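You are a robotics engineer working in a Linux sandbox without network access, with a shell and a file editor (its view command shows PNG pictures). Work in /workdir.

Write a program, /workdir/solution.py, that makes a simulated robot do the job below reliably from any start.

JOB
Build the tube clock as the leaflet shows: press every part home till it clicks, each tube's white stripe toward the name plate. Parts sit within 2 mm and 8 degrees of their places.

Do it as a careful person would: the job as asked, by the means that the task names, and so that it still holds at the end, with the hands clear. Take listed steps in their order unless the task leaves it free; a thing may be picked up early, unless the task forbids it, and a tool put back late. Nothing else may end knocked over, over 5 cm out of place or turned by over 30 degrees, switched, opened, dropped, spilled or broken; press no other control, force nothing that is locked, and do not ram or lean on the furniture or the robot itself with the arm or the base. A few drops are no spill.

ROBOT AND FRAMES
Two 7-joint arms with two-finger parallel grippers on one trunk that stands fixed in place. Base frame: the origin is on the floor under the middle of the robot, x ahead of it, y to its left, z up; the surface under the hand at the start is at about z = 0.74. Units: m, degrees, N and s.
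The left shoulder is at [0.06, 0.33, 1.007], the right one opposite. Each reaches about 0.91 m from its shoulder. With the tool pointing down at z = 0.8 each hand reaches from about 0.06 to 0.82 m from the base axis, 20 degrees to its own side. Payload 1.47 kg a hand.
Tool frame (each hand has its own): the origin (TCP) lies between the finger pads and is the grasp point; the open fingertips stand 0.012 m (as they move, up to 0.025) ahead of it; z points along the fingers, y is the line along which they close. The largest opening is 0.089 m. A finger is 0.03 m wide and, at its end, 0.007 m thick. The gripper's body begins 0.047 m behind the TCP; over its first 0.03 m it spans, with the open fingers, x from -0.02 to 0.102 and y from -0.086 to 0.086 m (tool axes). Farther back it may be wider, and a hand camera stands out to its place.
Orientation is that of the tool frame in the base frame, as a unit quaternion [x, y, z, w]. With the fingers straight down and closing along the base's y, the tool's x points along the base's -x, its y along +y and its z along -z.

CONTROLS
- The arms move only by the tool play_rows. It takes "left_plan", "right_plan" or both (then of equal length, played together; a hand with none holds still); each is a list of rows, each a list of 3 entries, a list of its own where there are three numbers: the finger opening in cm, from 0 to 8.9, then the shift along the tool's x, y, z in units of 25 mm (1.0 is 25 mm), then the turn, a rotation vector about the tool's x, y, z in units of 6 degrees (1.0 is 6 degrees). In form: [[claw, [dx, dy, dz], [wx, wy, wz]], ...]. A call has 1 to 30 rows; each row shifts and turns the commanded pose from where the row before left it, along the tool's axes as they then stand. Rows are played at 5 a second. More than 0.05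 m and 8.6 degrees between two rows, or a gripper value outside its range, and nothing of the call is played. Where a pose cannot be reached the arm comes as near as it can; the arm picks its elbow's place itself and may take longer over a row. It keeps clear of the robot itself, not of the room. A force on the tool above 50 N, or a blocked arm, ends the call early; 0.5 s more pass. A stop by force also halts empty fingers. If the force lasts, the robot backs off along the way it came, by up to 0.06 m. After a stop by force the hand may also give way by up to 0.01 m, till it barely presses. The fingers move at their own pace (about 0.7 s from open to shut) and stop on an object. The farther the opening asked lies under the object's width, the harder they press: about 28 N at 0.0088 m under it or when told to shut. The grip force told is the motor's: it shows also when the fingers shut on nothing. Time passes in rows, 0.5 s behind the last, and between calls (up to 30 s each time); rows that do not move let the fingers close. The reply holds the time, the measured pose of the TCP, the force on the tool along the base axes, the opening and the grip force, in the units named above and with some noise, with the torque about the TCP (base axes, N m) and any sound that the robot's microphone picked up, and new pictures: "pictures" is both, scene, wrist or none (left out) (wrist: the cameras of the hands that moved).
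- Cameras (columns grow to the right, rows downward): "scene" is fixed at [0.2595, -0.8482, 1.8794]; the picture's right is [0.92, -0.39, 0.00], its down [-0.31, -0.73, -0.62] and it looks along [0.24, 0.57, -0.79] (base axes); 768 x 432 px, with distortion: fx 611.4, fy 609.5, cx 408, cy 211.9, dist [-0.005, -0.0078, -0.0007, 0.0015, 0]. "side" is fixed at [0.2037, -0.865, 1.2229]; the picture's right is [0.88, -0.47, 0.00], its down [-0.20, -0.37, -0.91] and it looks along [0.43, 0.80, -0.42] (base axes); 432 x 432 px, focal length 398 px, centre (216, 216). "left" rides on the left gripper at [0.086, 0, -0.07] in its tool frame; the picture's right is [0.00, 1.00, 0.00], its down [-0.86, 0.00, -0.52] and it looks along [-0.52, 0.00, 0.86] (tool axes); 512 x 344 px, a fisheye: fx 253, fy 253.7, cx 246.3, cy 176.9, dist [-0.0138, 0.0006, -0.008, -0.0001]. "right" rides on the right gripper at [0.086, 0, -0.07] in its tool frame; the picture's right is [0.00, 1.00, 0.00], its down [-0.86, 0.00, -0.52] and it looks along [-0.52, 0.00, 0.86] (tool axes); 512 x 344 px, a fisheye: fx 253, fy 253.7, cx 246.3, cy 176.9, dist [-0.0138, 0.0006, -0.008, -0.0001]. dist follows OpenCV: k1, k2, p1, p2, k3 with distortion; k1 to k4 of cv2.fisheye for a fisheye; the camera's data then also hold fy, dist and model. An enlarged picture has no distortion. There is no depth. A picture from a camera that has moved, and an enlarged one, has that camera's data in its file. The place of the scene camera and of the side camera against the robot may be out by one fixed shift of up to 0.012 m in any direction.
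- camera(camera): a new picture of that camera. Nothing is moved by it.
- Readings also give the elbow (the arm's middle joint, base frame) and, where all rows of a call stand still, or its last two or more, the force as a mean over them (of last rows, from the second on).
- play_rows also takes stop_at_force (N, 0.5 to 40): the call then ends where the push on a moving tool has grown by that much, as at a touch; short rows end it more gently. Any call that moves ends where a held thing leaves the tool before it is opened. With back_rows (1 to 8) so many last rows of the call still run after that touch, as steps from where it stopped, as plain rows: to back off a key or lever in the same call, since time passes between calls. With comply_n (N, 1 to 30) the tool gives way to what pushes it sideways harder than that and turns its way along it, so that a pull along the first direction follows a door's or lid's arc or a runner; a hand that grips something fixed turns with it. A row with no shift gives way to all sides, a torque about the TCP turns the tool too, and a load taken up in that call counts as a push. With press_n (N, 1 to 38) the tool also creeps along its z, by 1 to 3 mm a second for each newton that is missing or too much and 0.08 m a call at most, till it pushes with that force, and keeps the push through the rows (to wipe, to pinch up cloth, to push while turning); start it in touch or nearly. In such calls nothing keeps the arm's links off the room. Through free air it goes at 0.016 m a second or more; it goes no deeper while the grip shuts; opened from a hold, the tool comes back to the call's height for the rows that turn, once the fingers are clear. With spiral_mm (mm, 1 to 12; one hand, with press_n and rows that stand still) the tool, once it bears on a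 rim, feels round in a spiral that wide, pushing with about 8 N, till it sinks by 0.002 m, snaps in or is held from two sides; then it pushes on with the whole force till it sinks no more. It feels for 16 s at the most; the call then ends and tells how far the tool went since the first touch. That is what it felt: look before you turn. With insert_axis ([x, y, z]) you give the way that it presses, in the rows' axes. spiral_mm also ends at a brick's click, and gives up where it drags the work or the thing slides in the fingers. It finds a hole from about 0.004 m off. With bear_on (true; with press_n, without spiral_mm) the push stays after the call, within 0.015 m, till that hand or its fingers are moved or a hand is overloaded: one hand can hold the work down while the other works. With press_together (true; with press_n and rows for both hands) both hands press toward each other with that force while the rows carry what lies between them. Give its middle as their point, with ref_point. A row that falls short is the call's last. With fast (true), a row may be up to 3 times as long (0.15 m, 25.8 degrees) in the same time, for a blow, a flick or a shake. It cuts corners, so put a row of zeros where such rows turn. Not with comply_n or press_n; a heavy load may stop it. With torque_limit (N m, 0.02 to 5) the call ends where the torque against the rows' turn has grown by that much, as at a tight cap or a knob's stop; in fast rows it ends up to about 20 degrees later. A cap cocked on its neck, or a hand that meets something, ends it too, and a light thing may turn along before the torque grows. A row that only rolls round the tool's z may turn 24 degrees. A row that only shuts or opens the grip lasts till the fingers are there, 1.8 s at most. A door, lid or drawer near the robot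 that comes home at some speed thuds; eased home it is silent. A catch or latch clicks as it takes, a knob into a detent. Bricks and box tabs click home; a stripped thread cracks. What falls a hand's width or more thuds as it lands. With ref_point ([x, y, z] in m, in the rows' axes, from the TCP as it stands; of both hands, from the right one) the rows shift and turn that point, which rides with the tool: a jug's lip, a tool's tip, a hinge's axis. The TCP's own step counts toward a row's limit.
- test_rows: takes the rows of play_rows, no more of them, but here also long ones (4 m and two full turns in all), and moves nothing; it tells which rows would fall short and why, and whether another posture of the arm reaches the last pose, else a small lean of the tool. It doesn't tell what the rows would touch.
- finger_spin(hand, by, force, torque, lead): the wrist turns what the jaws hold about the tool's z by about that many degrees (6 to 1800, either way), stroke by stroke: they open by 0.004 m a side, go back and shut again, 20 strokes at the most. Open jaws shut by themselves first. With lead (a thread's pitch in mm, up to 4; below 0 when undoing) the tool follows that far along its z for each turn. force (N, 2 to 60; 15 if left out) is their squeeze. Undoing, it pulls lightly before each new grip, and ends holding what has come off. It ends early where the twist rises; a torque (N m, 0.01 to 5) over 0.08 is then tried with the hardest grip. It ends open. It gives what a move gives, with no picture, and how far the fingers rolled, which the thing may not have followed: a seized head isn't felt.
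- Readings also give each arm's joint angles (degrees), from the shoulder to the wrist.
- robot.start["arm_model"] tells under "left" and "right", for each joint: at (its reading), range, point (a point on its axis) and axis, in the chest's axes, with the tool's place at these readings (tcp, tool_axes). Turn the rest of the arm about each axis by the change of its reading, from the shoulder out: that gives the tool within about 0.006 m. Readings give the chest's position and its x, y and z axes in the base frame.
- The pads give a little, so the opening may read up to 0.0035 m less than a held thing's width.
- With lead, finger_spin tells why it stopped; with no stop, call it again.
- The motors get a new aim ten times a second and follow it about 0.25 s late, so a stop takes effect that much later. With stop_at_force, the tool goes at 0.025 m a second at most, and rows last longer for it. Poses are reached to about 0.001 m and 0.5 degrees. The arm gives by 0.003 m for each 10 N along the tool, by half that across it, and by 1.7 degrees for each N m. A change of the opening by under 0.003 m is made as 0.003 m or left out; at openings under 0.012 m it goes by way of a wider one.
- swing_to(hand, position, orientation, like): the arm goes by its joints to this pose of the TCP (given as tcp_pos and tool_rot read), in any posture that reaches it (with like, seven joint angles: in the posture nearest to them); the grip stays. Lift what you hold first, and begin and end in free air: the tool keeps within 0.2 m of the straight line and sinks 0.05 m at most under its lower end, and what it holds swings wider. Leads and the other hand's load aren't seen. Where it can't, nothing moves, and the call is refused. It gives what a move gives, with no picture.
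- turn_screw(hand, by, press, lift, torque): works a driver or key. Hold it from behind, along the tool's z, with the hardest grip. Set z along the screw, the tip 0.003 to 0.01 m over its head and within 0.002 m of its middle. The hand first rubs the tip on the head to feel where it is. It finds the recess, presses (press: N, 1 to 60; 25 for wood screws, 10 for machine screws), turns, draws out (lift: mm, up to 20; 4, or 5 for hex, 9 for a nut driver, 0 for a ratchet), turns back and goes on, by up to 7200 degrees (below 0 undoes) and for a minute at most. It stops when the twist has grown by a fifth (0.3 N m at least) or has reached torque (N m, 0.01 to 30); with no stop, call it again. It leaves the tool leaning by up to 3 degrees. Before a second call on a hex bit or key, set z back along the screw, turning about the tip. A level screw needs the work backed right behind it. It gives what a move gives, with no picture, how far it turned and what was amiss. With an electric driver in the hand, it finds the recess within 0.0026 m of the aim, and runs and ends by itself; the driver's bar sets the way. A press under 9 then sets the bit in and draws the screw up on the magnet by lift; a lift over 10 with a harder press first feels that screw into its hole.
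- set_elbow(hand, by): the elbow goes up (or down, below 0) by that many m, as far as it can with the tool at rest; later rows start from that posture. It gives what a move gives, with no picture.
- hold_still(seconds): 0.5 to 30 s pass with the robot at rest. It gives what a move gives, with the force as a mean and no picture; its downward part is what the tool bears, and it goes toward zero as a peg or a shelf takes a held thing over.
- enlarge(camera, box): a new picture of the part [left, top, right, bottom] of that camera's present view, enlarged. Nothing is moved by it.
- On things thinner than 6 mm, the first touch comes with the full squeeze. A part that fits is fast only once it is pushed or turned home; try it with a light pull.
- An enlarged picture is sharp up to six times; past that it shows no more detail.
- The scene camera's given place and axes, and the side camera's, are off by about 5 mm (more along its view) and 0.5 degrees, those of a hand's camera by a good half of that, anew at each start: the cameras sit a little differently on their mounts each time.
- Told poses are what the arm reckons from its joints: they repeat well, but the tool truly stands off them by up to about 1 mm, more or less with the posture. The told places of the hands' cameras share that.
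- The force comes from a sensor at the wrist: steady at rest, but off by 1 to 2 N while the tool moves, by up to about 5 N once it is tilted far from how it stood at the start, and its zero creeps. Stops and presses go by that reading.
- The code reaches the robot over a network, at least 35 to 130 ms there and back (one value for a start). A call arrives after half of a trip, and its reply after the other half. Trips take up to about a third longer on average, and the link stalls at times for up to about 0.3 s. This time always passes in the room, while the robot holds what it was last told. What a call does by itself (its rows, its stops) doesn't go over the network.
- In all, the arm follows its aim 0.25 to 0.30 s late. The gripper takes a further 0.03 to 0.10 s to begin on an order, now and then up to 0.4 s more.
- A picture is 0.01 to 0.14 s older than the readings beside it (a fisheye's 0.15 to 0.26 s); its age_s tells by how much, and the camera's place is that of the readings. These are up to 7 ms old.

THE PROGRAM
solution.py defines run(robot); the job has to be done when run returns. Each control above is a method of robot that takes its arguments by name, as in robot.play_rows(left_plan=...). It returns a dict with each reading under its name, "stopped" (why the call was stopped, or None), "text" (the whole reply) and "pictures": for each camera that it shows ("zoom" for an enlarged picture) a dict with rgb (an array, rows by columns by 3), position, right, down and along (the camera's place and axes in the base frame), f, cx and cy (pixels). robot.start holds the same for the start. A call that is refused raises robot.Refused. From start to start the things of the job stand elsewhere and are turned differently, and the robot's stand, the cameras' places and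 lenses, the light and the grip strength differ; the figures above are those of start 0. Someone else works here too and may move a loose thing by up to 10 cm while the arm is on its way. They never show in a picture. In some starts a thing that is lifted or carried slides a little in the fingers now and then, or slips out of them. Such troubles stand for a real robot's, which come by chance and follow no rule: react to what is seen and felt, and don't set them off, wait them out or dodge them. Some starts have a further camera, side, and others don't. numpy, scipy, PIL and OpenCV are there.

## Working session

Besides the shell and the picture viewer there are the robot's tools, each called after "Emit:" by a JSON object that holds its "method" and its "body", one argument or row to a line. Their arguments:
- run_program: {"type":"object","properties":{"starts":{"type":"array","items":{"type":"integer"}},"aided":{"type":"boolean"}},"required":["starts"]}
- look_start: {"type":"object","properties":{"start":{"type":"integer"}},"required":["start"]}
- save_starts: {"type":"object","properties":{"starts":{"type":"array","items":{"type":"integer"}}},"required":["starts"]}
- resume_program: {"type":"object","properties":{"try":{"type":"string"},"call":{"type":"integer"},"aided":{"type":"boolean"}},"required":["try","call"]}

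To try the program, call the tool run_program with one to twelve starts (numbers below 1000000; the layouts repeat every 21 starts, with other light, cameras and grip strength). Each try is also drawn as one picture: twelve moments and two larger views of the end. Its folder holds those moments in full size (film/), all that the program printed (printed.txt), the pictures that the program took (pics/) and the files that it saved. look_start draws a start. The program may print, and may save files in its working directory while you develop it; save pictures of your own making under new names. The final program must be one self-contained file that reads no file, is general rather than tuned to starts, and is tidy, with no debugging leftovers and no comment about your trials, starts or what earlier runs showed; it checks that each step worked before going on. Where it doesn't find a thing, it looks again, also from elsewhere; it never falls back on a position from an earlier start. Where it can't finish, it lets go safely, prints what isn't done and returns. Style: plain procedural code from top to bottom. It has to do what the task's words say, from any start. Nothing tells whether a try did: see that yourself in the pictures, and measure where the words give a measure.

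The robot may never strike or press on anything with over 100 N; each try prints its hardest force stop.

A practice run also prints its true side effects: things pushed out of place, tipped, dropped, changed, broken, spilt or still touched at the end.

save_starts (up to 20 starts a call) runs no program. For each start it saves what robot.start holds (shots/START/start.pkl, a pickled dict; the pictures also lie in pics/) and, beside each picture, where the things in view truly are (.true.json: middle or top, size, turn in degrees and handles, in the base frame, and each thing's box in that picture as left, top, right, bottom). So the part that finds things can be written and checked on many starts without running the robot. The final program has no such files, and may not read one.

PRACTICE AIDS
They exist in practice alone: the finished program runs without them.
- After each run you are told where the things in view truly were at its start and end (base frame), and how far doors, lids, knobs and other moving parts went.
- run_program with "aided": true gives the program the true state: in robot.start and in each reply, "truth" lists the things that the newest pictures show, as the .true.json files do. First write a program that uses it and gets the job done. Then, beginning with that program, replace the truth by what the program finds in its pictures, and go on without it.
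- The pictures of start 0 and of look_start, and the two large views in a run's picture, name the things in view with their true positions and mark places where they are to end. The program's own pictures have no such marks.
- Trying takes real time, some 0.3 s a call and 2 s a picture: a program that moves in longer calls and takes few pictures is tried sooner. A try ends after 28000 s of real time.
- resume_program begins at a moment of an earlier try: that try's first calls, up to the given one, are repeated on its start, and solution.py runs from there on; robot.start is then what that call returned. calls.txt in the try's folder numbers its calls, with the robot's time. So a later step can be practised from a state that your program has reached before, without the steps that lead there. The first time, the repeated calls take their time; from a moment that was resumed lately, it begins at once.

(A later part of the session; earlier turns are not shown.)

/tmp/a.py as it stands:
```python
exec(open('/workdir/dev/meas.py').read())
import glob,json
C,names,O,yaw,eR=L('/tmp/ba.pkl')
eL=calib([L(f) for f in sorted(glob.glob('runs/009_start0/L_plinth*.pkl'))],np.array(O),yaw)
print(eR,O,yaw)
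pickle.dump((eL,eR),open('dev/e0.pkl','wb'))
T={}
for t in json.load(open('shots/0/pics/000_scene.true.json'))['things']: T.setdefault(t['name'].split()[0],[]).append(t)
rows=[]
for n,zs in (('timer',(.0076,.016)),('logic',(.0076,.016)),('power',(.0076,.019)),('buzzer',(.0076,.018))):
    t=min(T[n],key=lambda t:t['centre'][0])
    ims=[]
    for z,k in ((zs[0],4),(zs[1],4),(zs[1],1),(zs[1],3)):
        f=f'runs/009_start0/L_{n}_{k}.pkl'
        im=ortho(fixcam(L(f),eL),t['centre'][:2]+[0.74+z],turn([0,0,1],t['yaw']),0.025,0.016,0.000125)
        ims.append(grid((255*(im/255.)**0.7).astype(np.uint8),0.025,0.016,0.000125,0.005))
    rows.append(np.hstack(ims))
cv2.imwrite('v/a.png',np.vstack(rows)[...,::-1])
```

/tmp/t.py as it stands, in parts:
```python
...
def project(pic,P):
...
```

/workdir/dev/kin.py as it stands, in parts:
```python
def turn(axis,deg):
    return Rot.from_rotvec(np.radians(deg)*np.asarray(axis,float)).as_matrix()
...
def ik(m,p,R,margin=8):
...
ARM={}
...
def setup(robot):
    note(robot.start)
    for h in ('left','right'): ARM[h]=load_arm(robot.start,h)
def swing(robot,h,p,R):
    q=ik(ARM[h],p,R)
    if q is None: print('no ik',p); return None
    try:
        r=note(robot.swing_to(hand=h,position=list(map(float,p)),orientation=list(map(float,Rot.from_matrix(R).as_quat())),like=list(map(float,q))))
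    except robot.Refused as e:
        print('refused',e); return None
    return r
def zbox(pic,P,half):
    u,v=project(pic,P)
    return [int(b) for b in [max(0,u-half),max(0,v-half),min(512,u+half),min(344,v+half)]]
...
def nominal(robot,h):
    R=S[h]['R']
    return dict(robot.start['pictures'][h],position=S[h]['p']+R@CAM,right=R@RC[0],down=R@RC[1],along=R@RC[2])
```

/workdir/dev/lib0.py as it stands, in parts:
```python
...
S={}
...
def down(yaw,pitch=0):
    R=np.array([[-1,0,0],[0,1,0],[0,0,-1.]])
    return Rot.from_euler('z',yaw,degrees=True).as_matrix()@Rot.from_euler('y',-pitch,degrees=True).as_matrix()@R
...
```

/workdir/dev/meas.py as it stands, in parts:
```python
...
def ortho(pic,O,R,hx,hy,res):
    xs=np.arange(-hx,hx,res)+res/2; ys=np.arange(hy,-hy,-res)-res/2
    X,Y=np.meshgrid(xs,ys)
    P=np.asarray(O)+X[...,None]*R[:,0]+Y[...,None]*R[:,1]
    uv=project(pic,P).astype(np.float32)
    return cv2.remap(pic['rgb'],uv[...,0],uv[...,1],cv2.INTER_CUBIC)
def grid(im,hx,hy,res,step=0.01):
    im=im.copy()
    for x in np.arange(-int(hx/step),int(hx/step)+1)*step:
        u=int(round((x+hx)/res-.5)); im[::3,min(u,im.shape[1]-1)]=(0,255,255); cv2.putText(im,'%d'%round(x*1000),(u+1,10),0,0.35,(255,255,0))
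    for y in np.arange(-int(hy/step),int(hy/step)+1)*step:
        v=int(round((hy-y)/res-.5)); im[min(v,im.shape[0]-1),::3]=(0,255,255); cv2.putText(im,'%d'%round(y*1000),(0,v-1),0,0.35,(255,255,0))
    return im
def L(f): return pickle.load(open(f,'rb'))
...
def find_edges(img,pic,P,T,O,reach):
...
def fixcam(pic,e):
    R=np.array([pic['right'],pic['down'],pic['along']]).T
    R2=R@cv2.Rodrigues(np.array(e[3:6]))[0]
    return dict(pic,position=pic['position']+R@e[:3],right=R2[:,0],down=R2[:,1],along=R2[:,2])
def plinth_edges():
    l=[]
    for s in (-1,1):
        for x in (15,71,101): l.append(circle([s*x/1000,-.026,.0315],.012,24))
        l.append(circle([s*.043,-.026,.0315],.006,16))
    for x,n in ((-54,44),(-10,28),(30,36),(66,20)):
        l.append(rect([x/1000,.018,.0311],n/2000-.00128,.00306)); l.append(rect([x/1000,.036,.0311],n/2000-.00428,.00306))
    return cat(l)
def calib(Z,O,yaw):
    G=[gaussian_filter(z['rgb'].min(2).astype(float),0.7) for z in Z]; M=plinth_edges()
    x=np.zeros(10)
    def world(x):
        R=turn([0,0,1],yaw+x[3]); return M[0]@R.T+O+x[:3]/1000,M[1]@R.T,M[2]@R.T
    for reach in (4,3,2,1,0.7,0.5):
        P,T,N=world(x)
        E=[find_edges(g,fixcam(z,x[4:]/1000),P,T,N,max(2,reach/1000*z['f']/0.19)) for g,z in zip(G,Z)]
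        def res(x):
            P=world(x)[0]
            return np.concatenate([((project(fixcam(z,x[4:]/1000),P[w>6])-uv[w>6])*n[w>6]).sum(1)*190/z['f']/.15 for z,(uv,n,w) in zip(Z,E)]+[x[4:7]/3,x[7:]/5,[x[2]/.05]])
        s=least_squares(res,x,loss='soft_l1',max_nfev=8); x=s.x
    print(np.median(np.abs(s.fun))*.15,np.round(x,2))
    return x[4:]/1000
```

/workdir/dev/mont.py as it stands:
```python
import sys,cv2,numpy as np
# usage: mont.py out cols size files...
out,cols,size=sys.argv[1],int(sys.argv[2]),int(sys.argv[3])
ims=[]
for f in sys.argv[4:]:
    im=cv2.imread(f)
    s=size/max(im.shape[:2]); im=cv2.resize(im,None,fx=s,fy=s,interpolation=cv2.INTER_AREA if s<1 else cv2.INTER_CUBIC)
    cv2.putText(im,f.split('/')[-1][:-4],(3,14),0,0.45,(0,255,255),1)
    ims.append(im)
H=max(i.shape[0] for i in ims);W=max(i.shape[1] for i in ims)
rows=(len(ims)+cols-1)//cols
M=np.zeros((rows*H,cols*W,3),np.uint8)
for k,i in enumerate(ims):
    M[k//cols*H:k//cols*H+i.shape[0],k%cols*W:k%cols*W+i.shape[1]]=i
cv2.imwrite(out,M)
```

View /workdir/v/a.png

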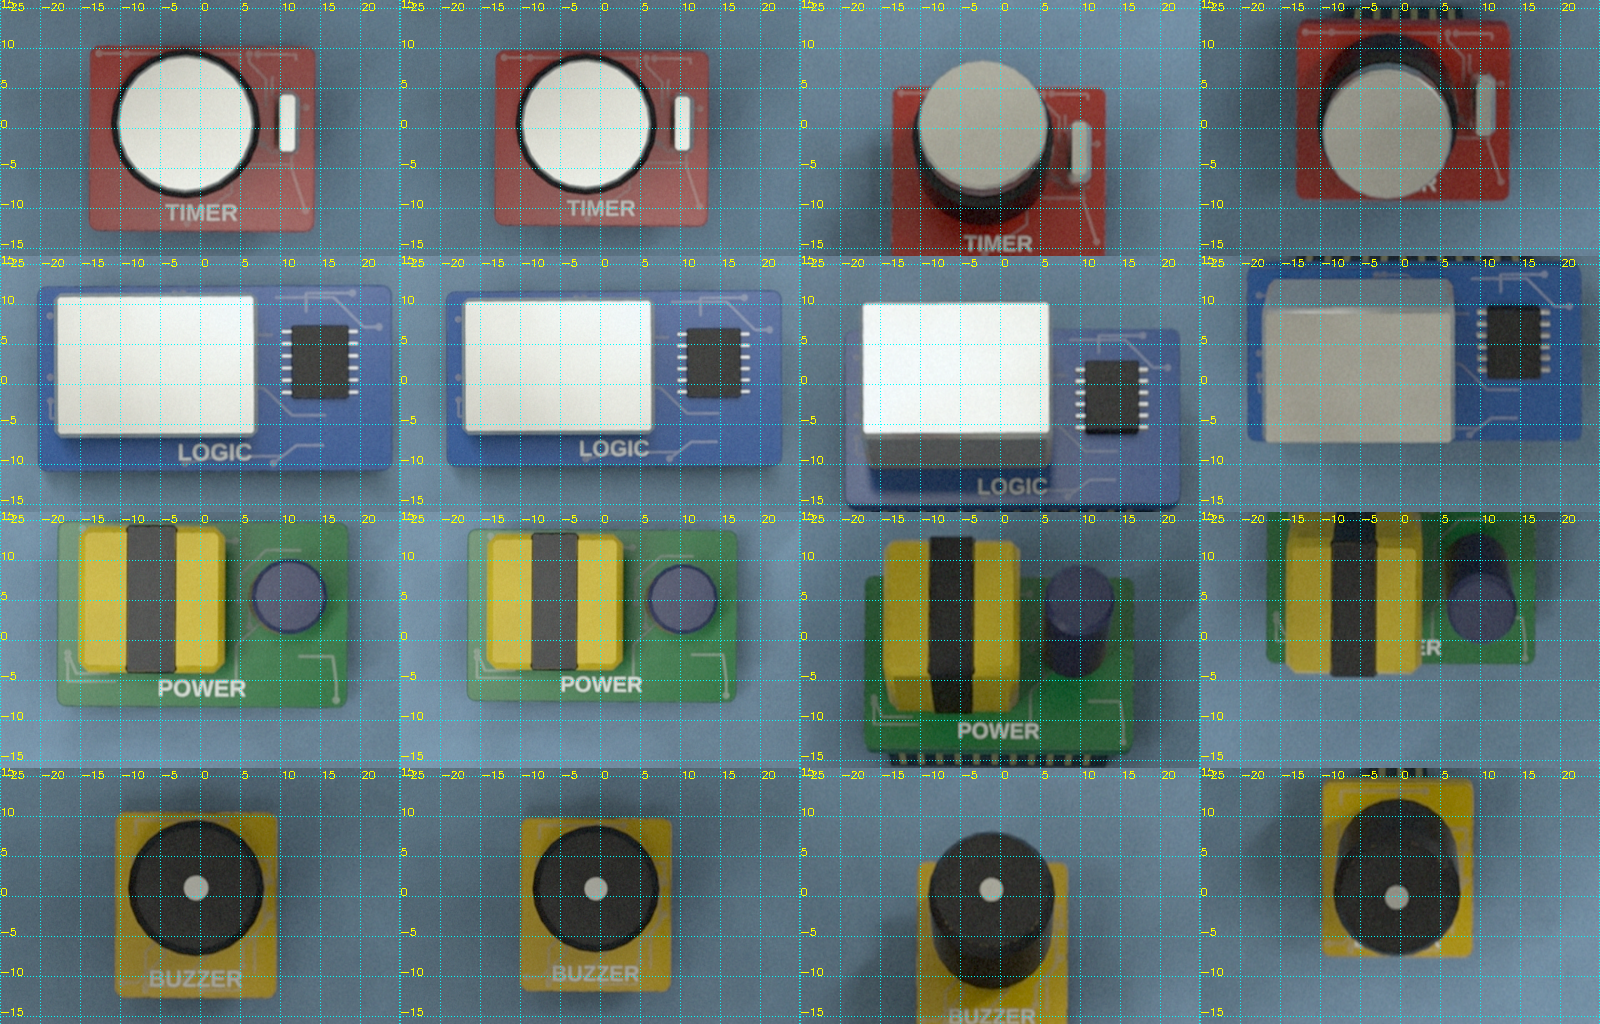

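```bash
cd /workdir; python3 - <<'EOF'
s=open('dev/meas.py').read()
s=s.replace("for reach in (4,3,2,1,0.7,0.5):\n        P,T,N=world(x)","for reach in (7,5,3,2,1,0.7,0.5):\n        P,T,N=world(x)")
s=s.replace("        def res(x):\n            P=world(x)[0]\n            return np.concatenate([((","        if reach>1.5:\n            for uv,n,w in E: w[176:]=0\n        def res(x):\n            P=world(x)[0]\n            return np.concatenate([((")
s=s.replace("s=least_squares(res,x,loss='soft_l1',max_nfev=8); x=s.x\n    print","s=least_squares(res,x,loss='soft_l1',f_scale=reach*2,max_nfev=18); x=s.x\n    print")
open('dev/meas.py','w').write(s)
EOF
python3 /tmp/a.py; python3 dev/mont.py v/b.png 4 400 runs/009_start0/L_plinth*.png
```

```text
0.19616512932981567 [-0.84  3.6  -0.   -0.26  0.21  0.12 -0.84  2.7  -6.12  3.2 ]
[-1.36954935e-03  6.63925859e-05  1.80056409e-04  6.71043622e-04
  1.83164478e-03  1.28955048e-03] [np.float64(0.5090138905317019), np.float64(-0.10593142268246397), 0.74] 171.40905269555947
```

View /workdir/v/a.png

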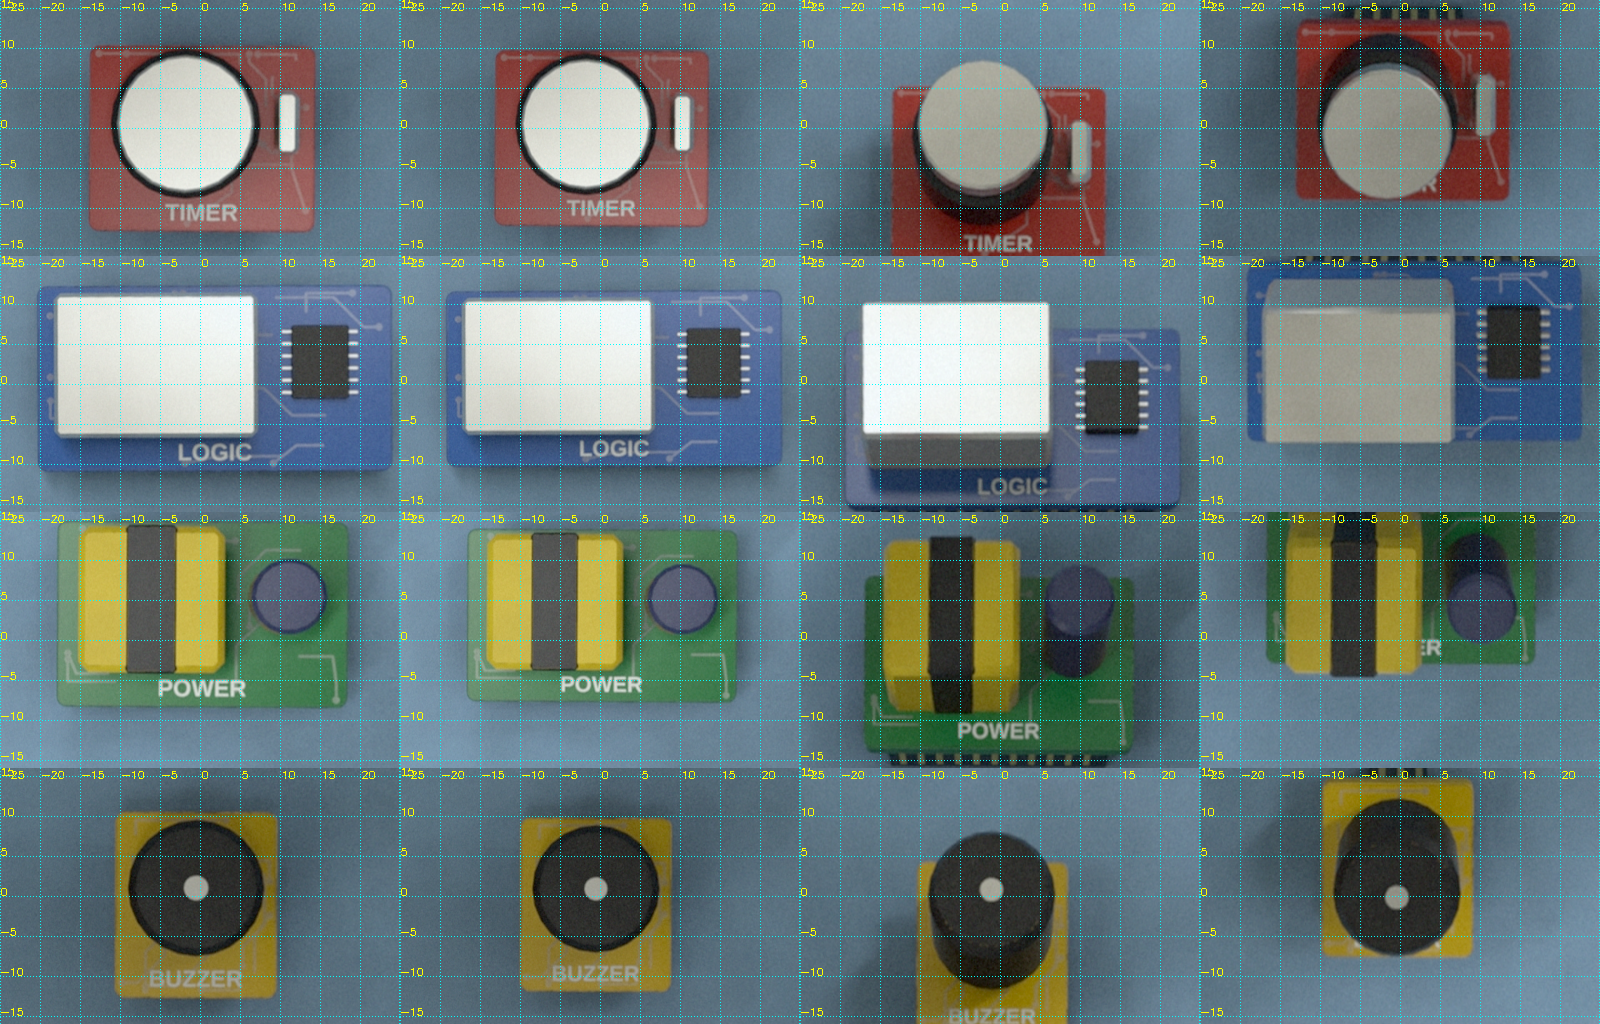

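```bash
cd /workdir; cat >> dev/meas.py <<'EOF'
def pnp(z,O,yaw,x=None):
    g=gaussian_filter(z['rgb'].min(2).astype(float),0.7); M=plinth_edges()
    x=np.zeros(6)
    def world(x):
        R=turn([0,0,1],yaw); D=Rot.from_rotvec(np.radians(x[3:])).as_matrix()
        return (M[0]@R.T-[0,0,.03])@D.T+[0,0,.03]+O+x[:3]/1000,M[1]@R.T,M[2]@R.T
    for reach in (7,5,3,2,1,0.7,0.5):
        P,T,N=world(x)
        uv,n,w=find_edges(g,z,P,T,N,max(2,reach/1000*z['f']/0.19))
        if reach>1.5: w[176:]=0
        res=lambda x: np.r_[((project(z,world(x)[0][w>6])-uv[w>6])*n[w>6]).sum(1)*190/z['f']/.15,x[3:]*(reach>1.5)*10]
        s=least_squares(res,x,loss='soft_l1',f_scale=reach*2,max_nfev=18); x=s.x
    return x,np.median(np.abs(s.fun))*.15
EOF
cat > /tmp/b.py <<'EOF'
exec(open('/workdir/dev/meas.py').read())
import glob,json
C,names,O,yaw,eR=L('/tmp/ba.pkl')
eL,eR=L('dev/e0.pkl')
for f in sorted(glob.glob('runs/009_start0/L_plinth*.pkl'))+sorted(glob.glob('runs/007_start0/roll*.pkl')):
  for e in (np.zeros(6),eL if 'L_' in f else eR):
    x,r=pnp(fixcam(L(f),e),np.array(O),yaw); print(f[-14:],np.round(x,2),round(r,3))
EOF
python3 /tmp/b.py
```

```text
L_plinth_0.pkl [-0.09  4.47 -0.73  0.32 -0.01  0.03] 0.149
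L_plinth_0.pkl [-0.93  3.49 -0.2   0.12  0.15 -0.31] 0.148
L_plinth_1.pkl [-1.7   4.65 -0.58  0.57  0.31  0.11] 0.193
L_plinth_1.pkl [-0.7   3.79 -0.04  0.41  0.1  -0.23] 0.194
L_plinth_2.pkl [-1.7   2.62 -0.65 -0.18  0.38  0.07] 0.199
L_plinth_2.pkl [-0.84  3.6  -0.1   0.03  0.22 -0.27] 0.198
L_plinth_3.pkl [ 0.3   2.73 -0.61  0.01 -0.14  0.12] 0.151
L_plinth_3.pkl [-0.68  3.58 -0.06  0.16  0.06 -0.22] 0.15
art0/roll0.pkl [ 0.29 -0.49  0.02  0.16  0.23 -0.02] 0.098
art0/roll0.pkl [-0.21  0.32 -0.16  0.07  0.13 -0.03] 0.098
art0/roll1.pkl [ 0.63  0.04 -0.09  0.27  0.23  0.03] 0.091
art0/roll1.pkl [-0.33  0.02 -0.26  0.31  0.1   0.02] 0.091
art0/roll2.pkl [ 0.06  0.85 -0.22 -0.16  0.19  0.01] 0.105
art0/roll2.pkl [-0.41  0.01 -0.4  -0.03  0.16  0.  ] 0.105
art0/roll3.pkl [-1.15 -0.1   0.18  0.05  0.14  0.04] 0.069
art0/roll3.pkl [-0.19 -0.08  0.01  0.01  0.27  0.03] 0.069
art0/roll4.pkl [-0.39 -0.73 -0.    0.05  0.14 -0.02] 0.08
art0/roll4.pkl [ 0.07  0.11 -0.18 -0.08  0.17 -0.03] 0.08
```

```bash
cd /workdir; cat > /tmp/a.py <<'EOF'
exec(open('/workdir/dev/meas.py').read())
import glob,json
eL,eR=L('dev/e0.pkl')
T={}
for t in json.load(open('shots/0/pics/000_scene.true.json'))['things']: T.setdefault(t['name'].split()[0],[]).append(t)
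ims=[]
def side(c,P,hx,hy,res):
    d=np.array(P)-c['position']; d[2]=0; d/=np.linalg.norm(d)
    R=np.array([np.cross(d,[0,0,1]),[0,0,1],-d]).T
    im=ortho(c,P,R,hx,hy,res)
    return grid((255*(im/255.)**0.6).astype(np.uint8),hx,hy,res,0.005)
for n,h,ks,off in (('glow','L',(0,1,2,3),(-.002,.0018)),('dot','R',(0,1),(0,0))):
    t=min(T[n],key=lambda t:t['centre'][0])
    for k in ks:
        c=fixcam(L(f'runs/009_start0/{h}_{n}_{k}.pkl'),eL if h=='L' else eR)
        ims.append(side(c,[t['centre'][0]+off[0],t['centre'][1]+off[1],0.77],0.015,0.05,0.000125))
cv2.imwrite('v/a.png',np.hstack(ims)[...,::-1])
EOF
python3 /tmp/a.py; R=runs/009_start0; python3 dev/mont.py v/b.png 5 330 $R/L_glow_?.png $R/R_dot_?.png $R/L_brass_?.png $R/R_smoked_?.png
```

```text
(no output)
```

View /workdir/v/a.png

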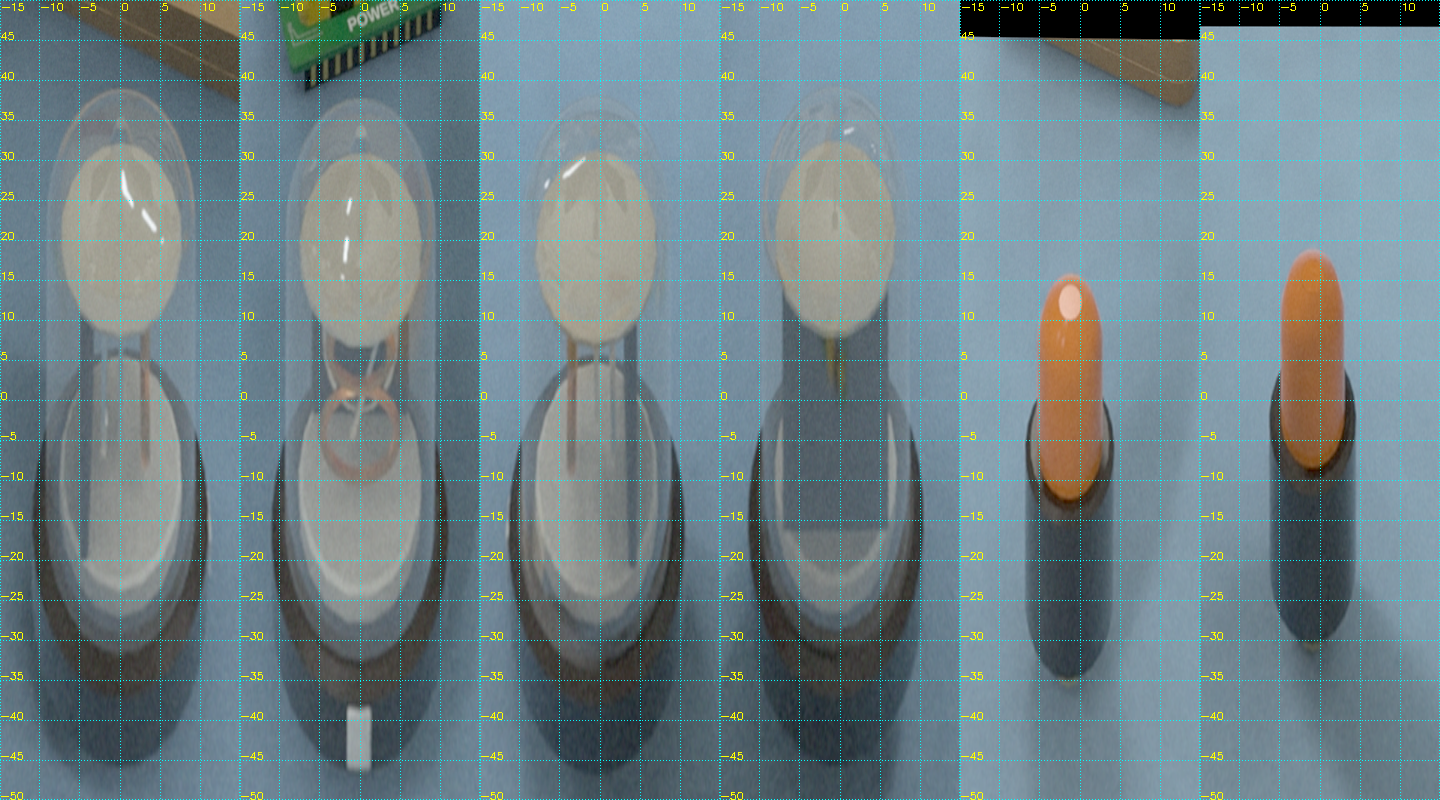

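View /workdir/v/b.png

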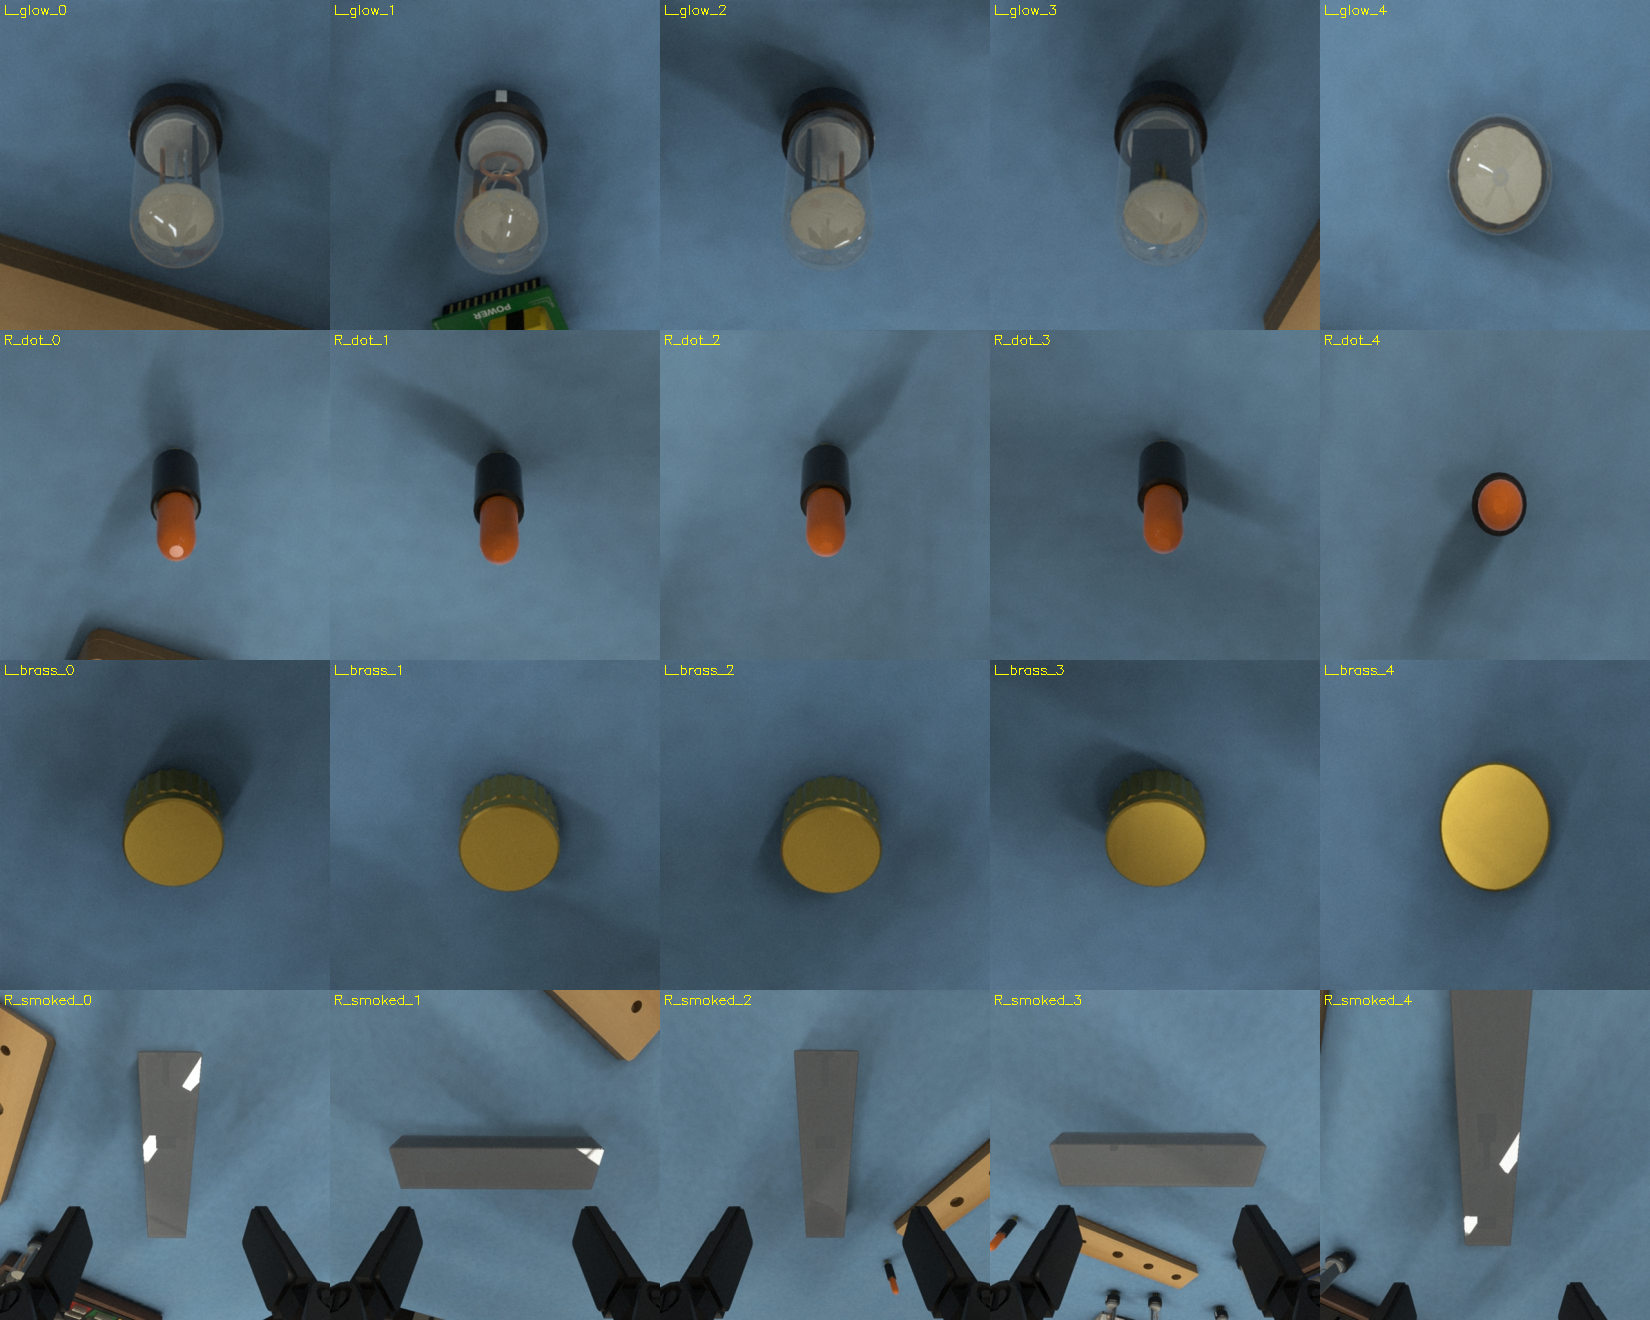

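```bash
cd /workdir; cat > /tmp/b.py <<'EOF'
exec(open('/workdir/dev/meas.py').read())
import glob,json
C,names,O,yaw,eR=L('/tmp/ba.pkl')
eL,eR=L('dev/e0.pkl')
ims=[]
for f in sorted(glob.glob('runs/009_start0/L_plinth*.pkl'))[:2]+sorted(glob.glob('runs/007_start0/roll*.pkl'))[1:2]:
    z=L(f);x,r=pnp(z,np.array(O),yaw)
    M=plinth_edges();R=turn([0,0,1],yaw); D=Rot.from_rotvec(np.radians(x[3:])).as_matrix()
    P=(M[0]@R.T-[0,0,.03])@D.T+[0,0,.03]+O+x[:3]/1000
    uv,n,w=find_edges(gaussian_filter(z['rgb'].min(2).astype(float),0.7),z,P,M[1]@R.T,M[2]@R.T,2)
    p=project(z,P); d=((uv-p)*n).sum(1)[w>6]
    print(z['f'],'ring bias',np.median(d[:150]),'hdr bias',np.median(d[-100:]),'spread',np.median(np.abs(d-np.median(d))))
    im=cv2.resize(z['rgb'],None,fx=2,fy=2,interpolation=cv2.INTER_CUBIC)
    for a,b in zip(p[w>6],uv[w>6]):
        cv2.line(im,tuple((a*2+.5).round().astype(int)),tuple(((a+(b-a)*10)*2+.5).round().astype(int)),(255,0,0),1)
    ims.append(im[0:850,150:900])
cv2.imwrite('v/a.png',np.hstack(ims[1:])[...,::-1])
EOF
python3 /tmp/b.py
```

```text
294.1 ring bias 0.1521901949388308 hdr bias 0.35573028741613344 spread 0.1585162998038399
294.1 ring bias 0.1626878044359078 hdr bias 0.43505411720810444 spread 0.1588813388041453
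294.1 ring bias 0.03937067111214838 hdr bias 0.25500726523606 spread 0.12125887636818536
```

View /workdir/v/a.png

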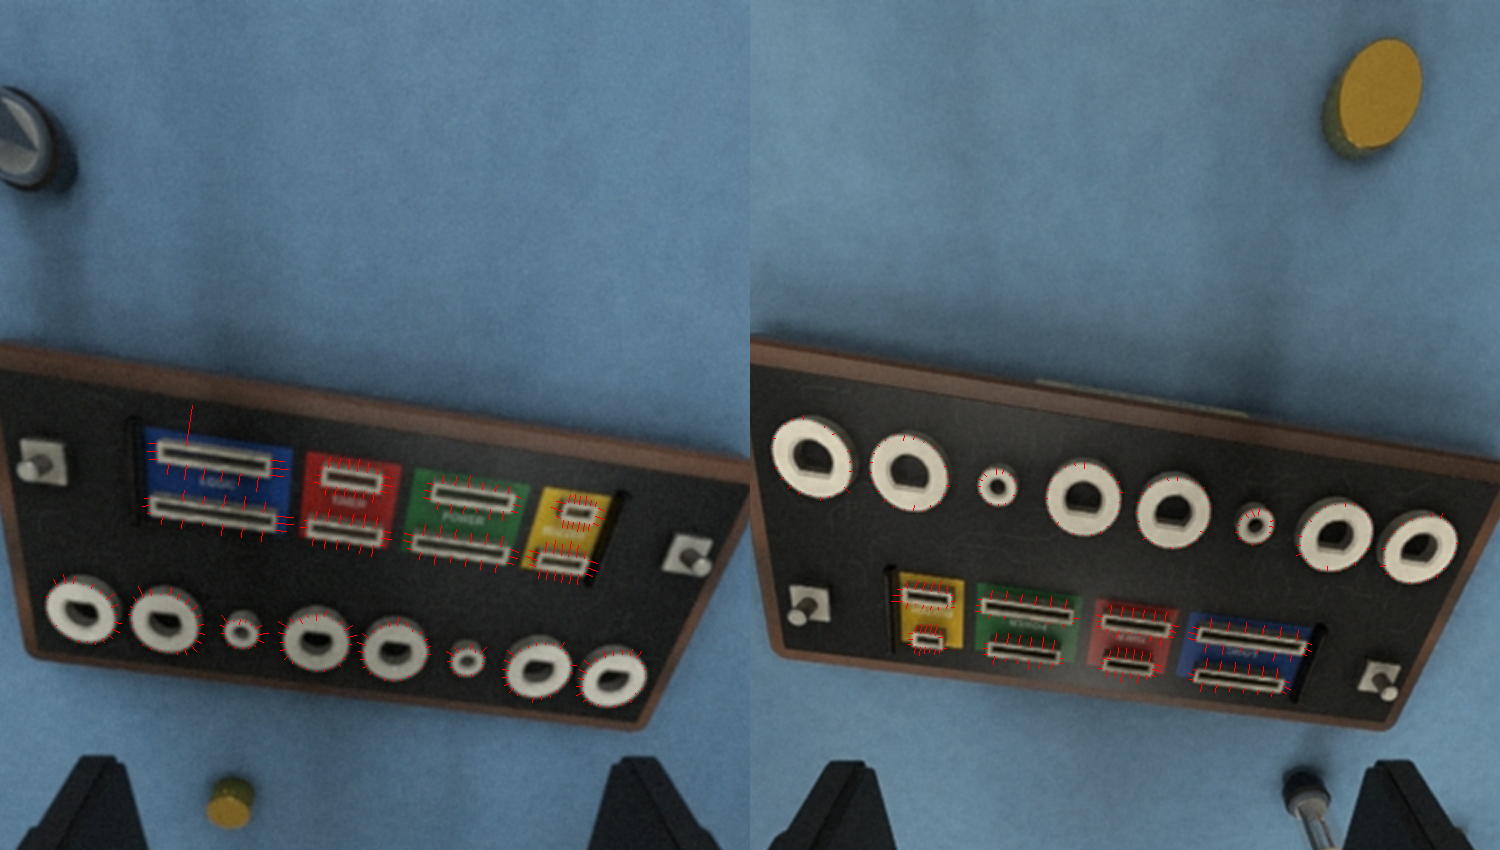

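```bash
cd /workdir; cat dev/lib0.py dev/kin.py > solution.py; cat >> solution.py <<'EOF'
def radial(h,p,lean,roll=180):
    sh=np.array([0.06,0.33 if h=='left' else -0.33]); d=np.array(p[:2])-sh
    az=np.degrees(np.arctan2(d[1],d[0]))
    return turn([0,0,1],az)@turn([0,1,0],-lean)@down(roll)
def run(robot):
    setup(robot)
    pickle.dump({k:v for k,v in robot.start.items()},open('start.pkl','wb'))
    truth={}
    def keep(r):
        for t in r.get('truth',[]): truth[(t['name'],tuple(t['centre']))]=t
    keep(robot.start)
    park=lambda h,s: swing(robot,h,[0.28,0.5*s,1.03],radial(h,[0.28,0.5*s],0))
    park('right',-1)
    rng=np.random.default_rng(int(abs(S['left']['p'][0])*1e4))
    for h,s in (('left',1),('right',-1)):
        for k,(x,y) in enumerate(((0.45,0.45),(0.68,0.42),(0.66,0.12),(0.45,0.08))):
            R=turn([0,1,0],-(45 if x<0.5 else 35))@down(180)
            if swing(robot,h,[x,y*s,1.03],R) is None: continue
            r=robot.camera(camera=h); keep(r)
            pickle.dump(r['pictures'][h],open(f'sv_{h}_{k}.pkl','wb'))
            pickle.dump(robot.enlarge(camera=h,box=[96,10,396,250])['pictures']['zoom'],open(f'svz_{h}_{k}.pkl','wb'))
        C=np.array([t for t in truth.values() if t['name']=='clock plinth'][0]['centre'])
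        for k,roll in enumerate((60,180,300)):
            if swing(robot,h,C+[0,0,0.14],radial(h,C,0,roll)) is None: continue
            pickle.dump(robot.enlarge(camera=h,box=zbox(nominal(robot,h),C,130))['pictures']['zoom'],open(f'cal_{h}_{k}.pkl','wb'))
        mine=[t for t in truth.values() if t['centre'][1]*s>0 and t['name']!='clock plinth']
        rng.shuffle(mine); mine.sort(key=lambda t:t['name']=='glow tube')
        for k,t in enumerate(mine[:6] if s>0 else mine[:4]):
            p=np.array(t['centre']); p[2]=0.85
            for lean in (0,10,20,30,40):
                R=radial(h,p,lean,180 if lean else rng.uniform(60,300)); q=p-0.025*R[:,2]
                if ik(ARM[h],q,R) is not None: break
            if swing(robot,h,q,R) is None: continue
            z=robot.enlarge(camera=h,box=zbox(nominal(robot,h),t['centre'],130 if 'hood' in t['name'] else 55))['pictures']['zoom']
            pickle.dump(dict(z,truth=t),open(f'hov_{h}_{k}.pkl','wb'))
        park(h,s)
    pickle.dump(list(truth.values()),open('truth.pkl','wb'))
EOF
```

```text
(no output)
```

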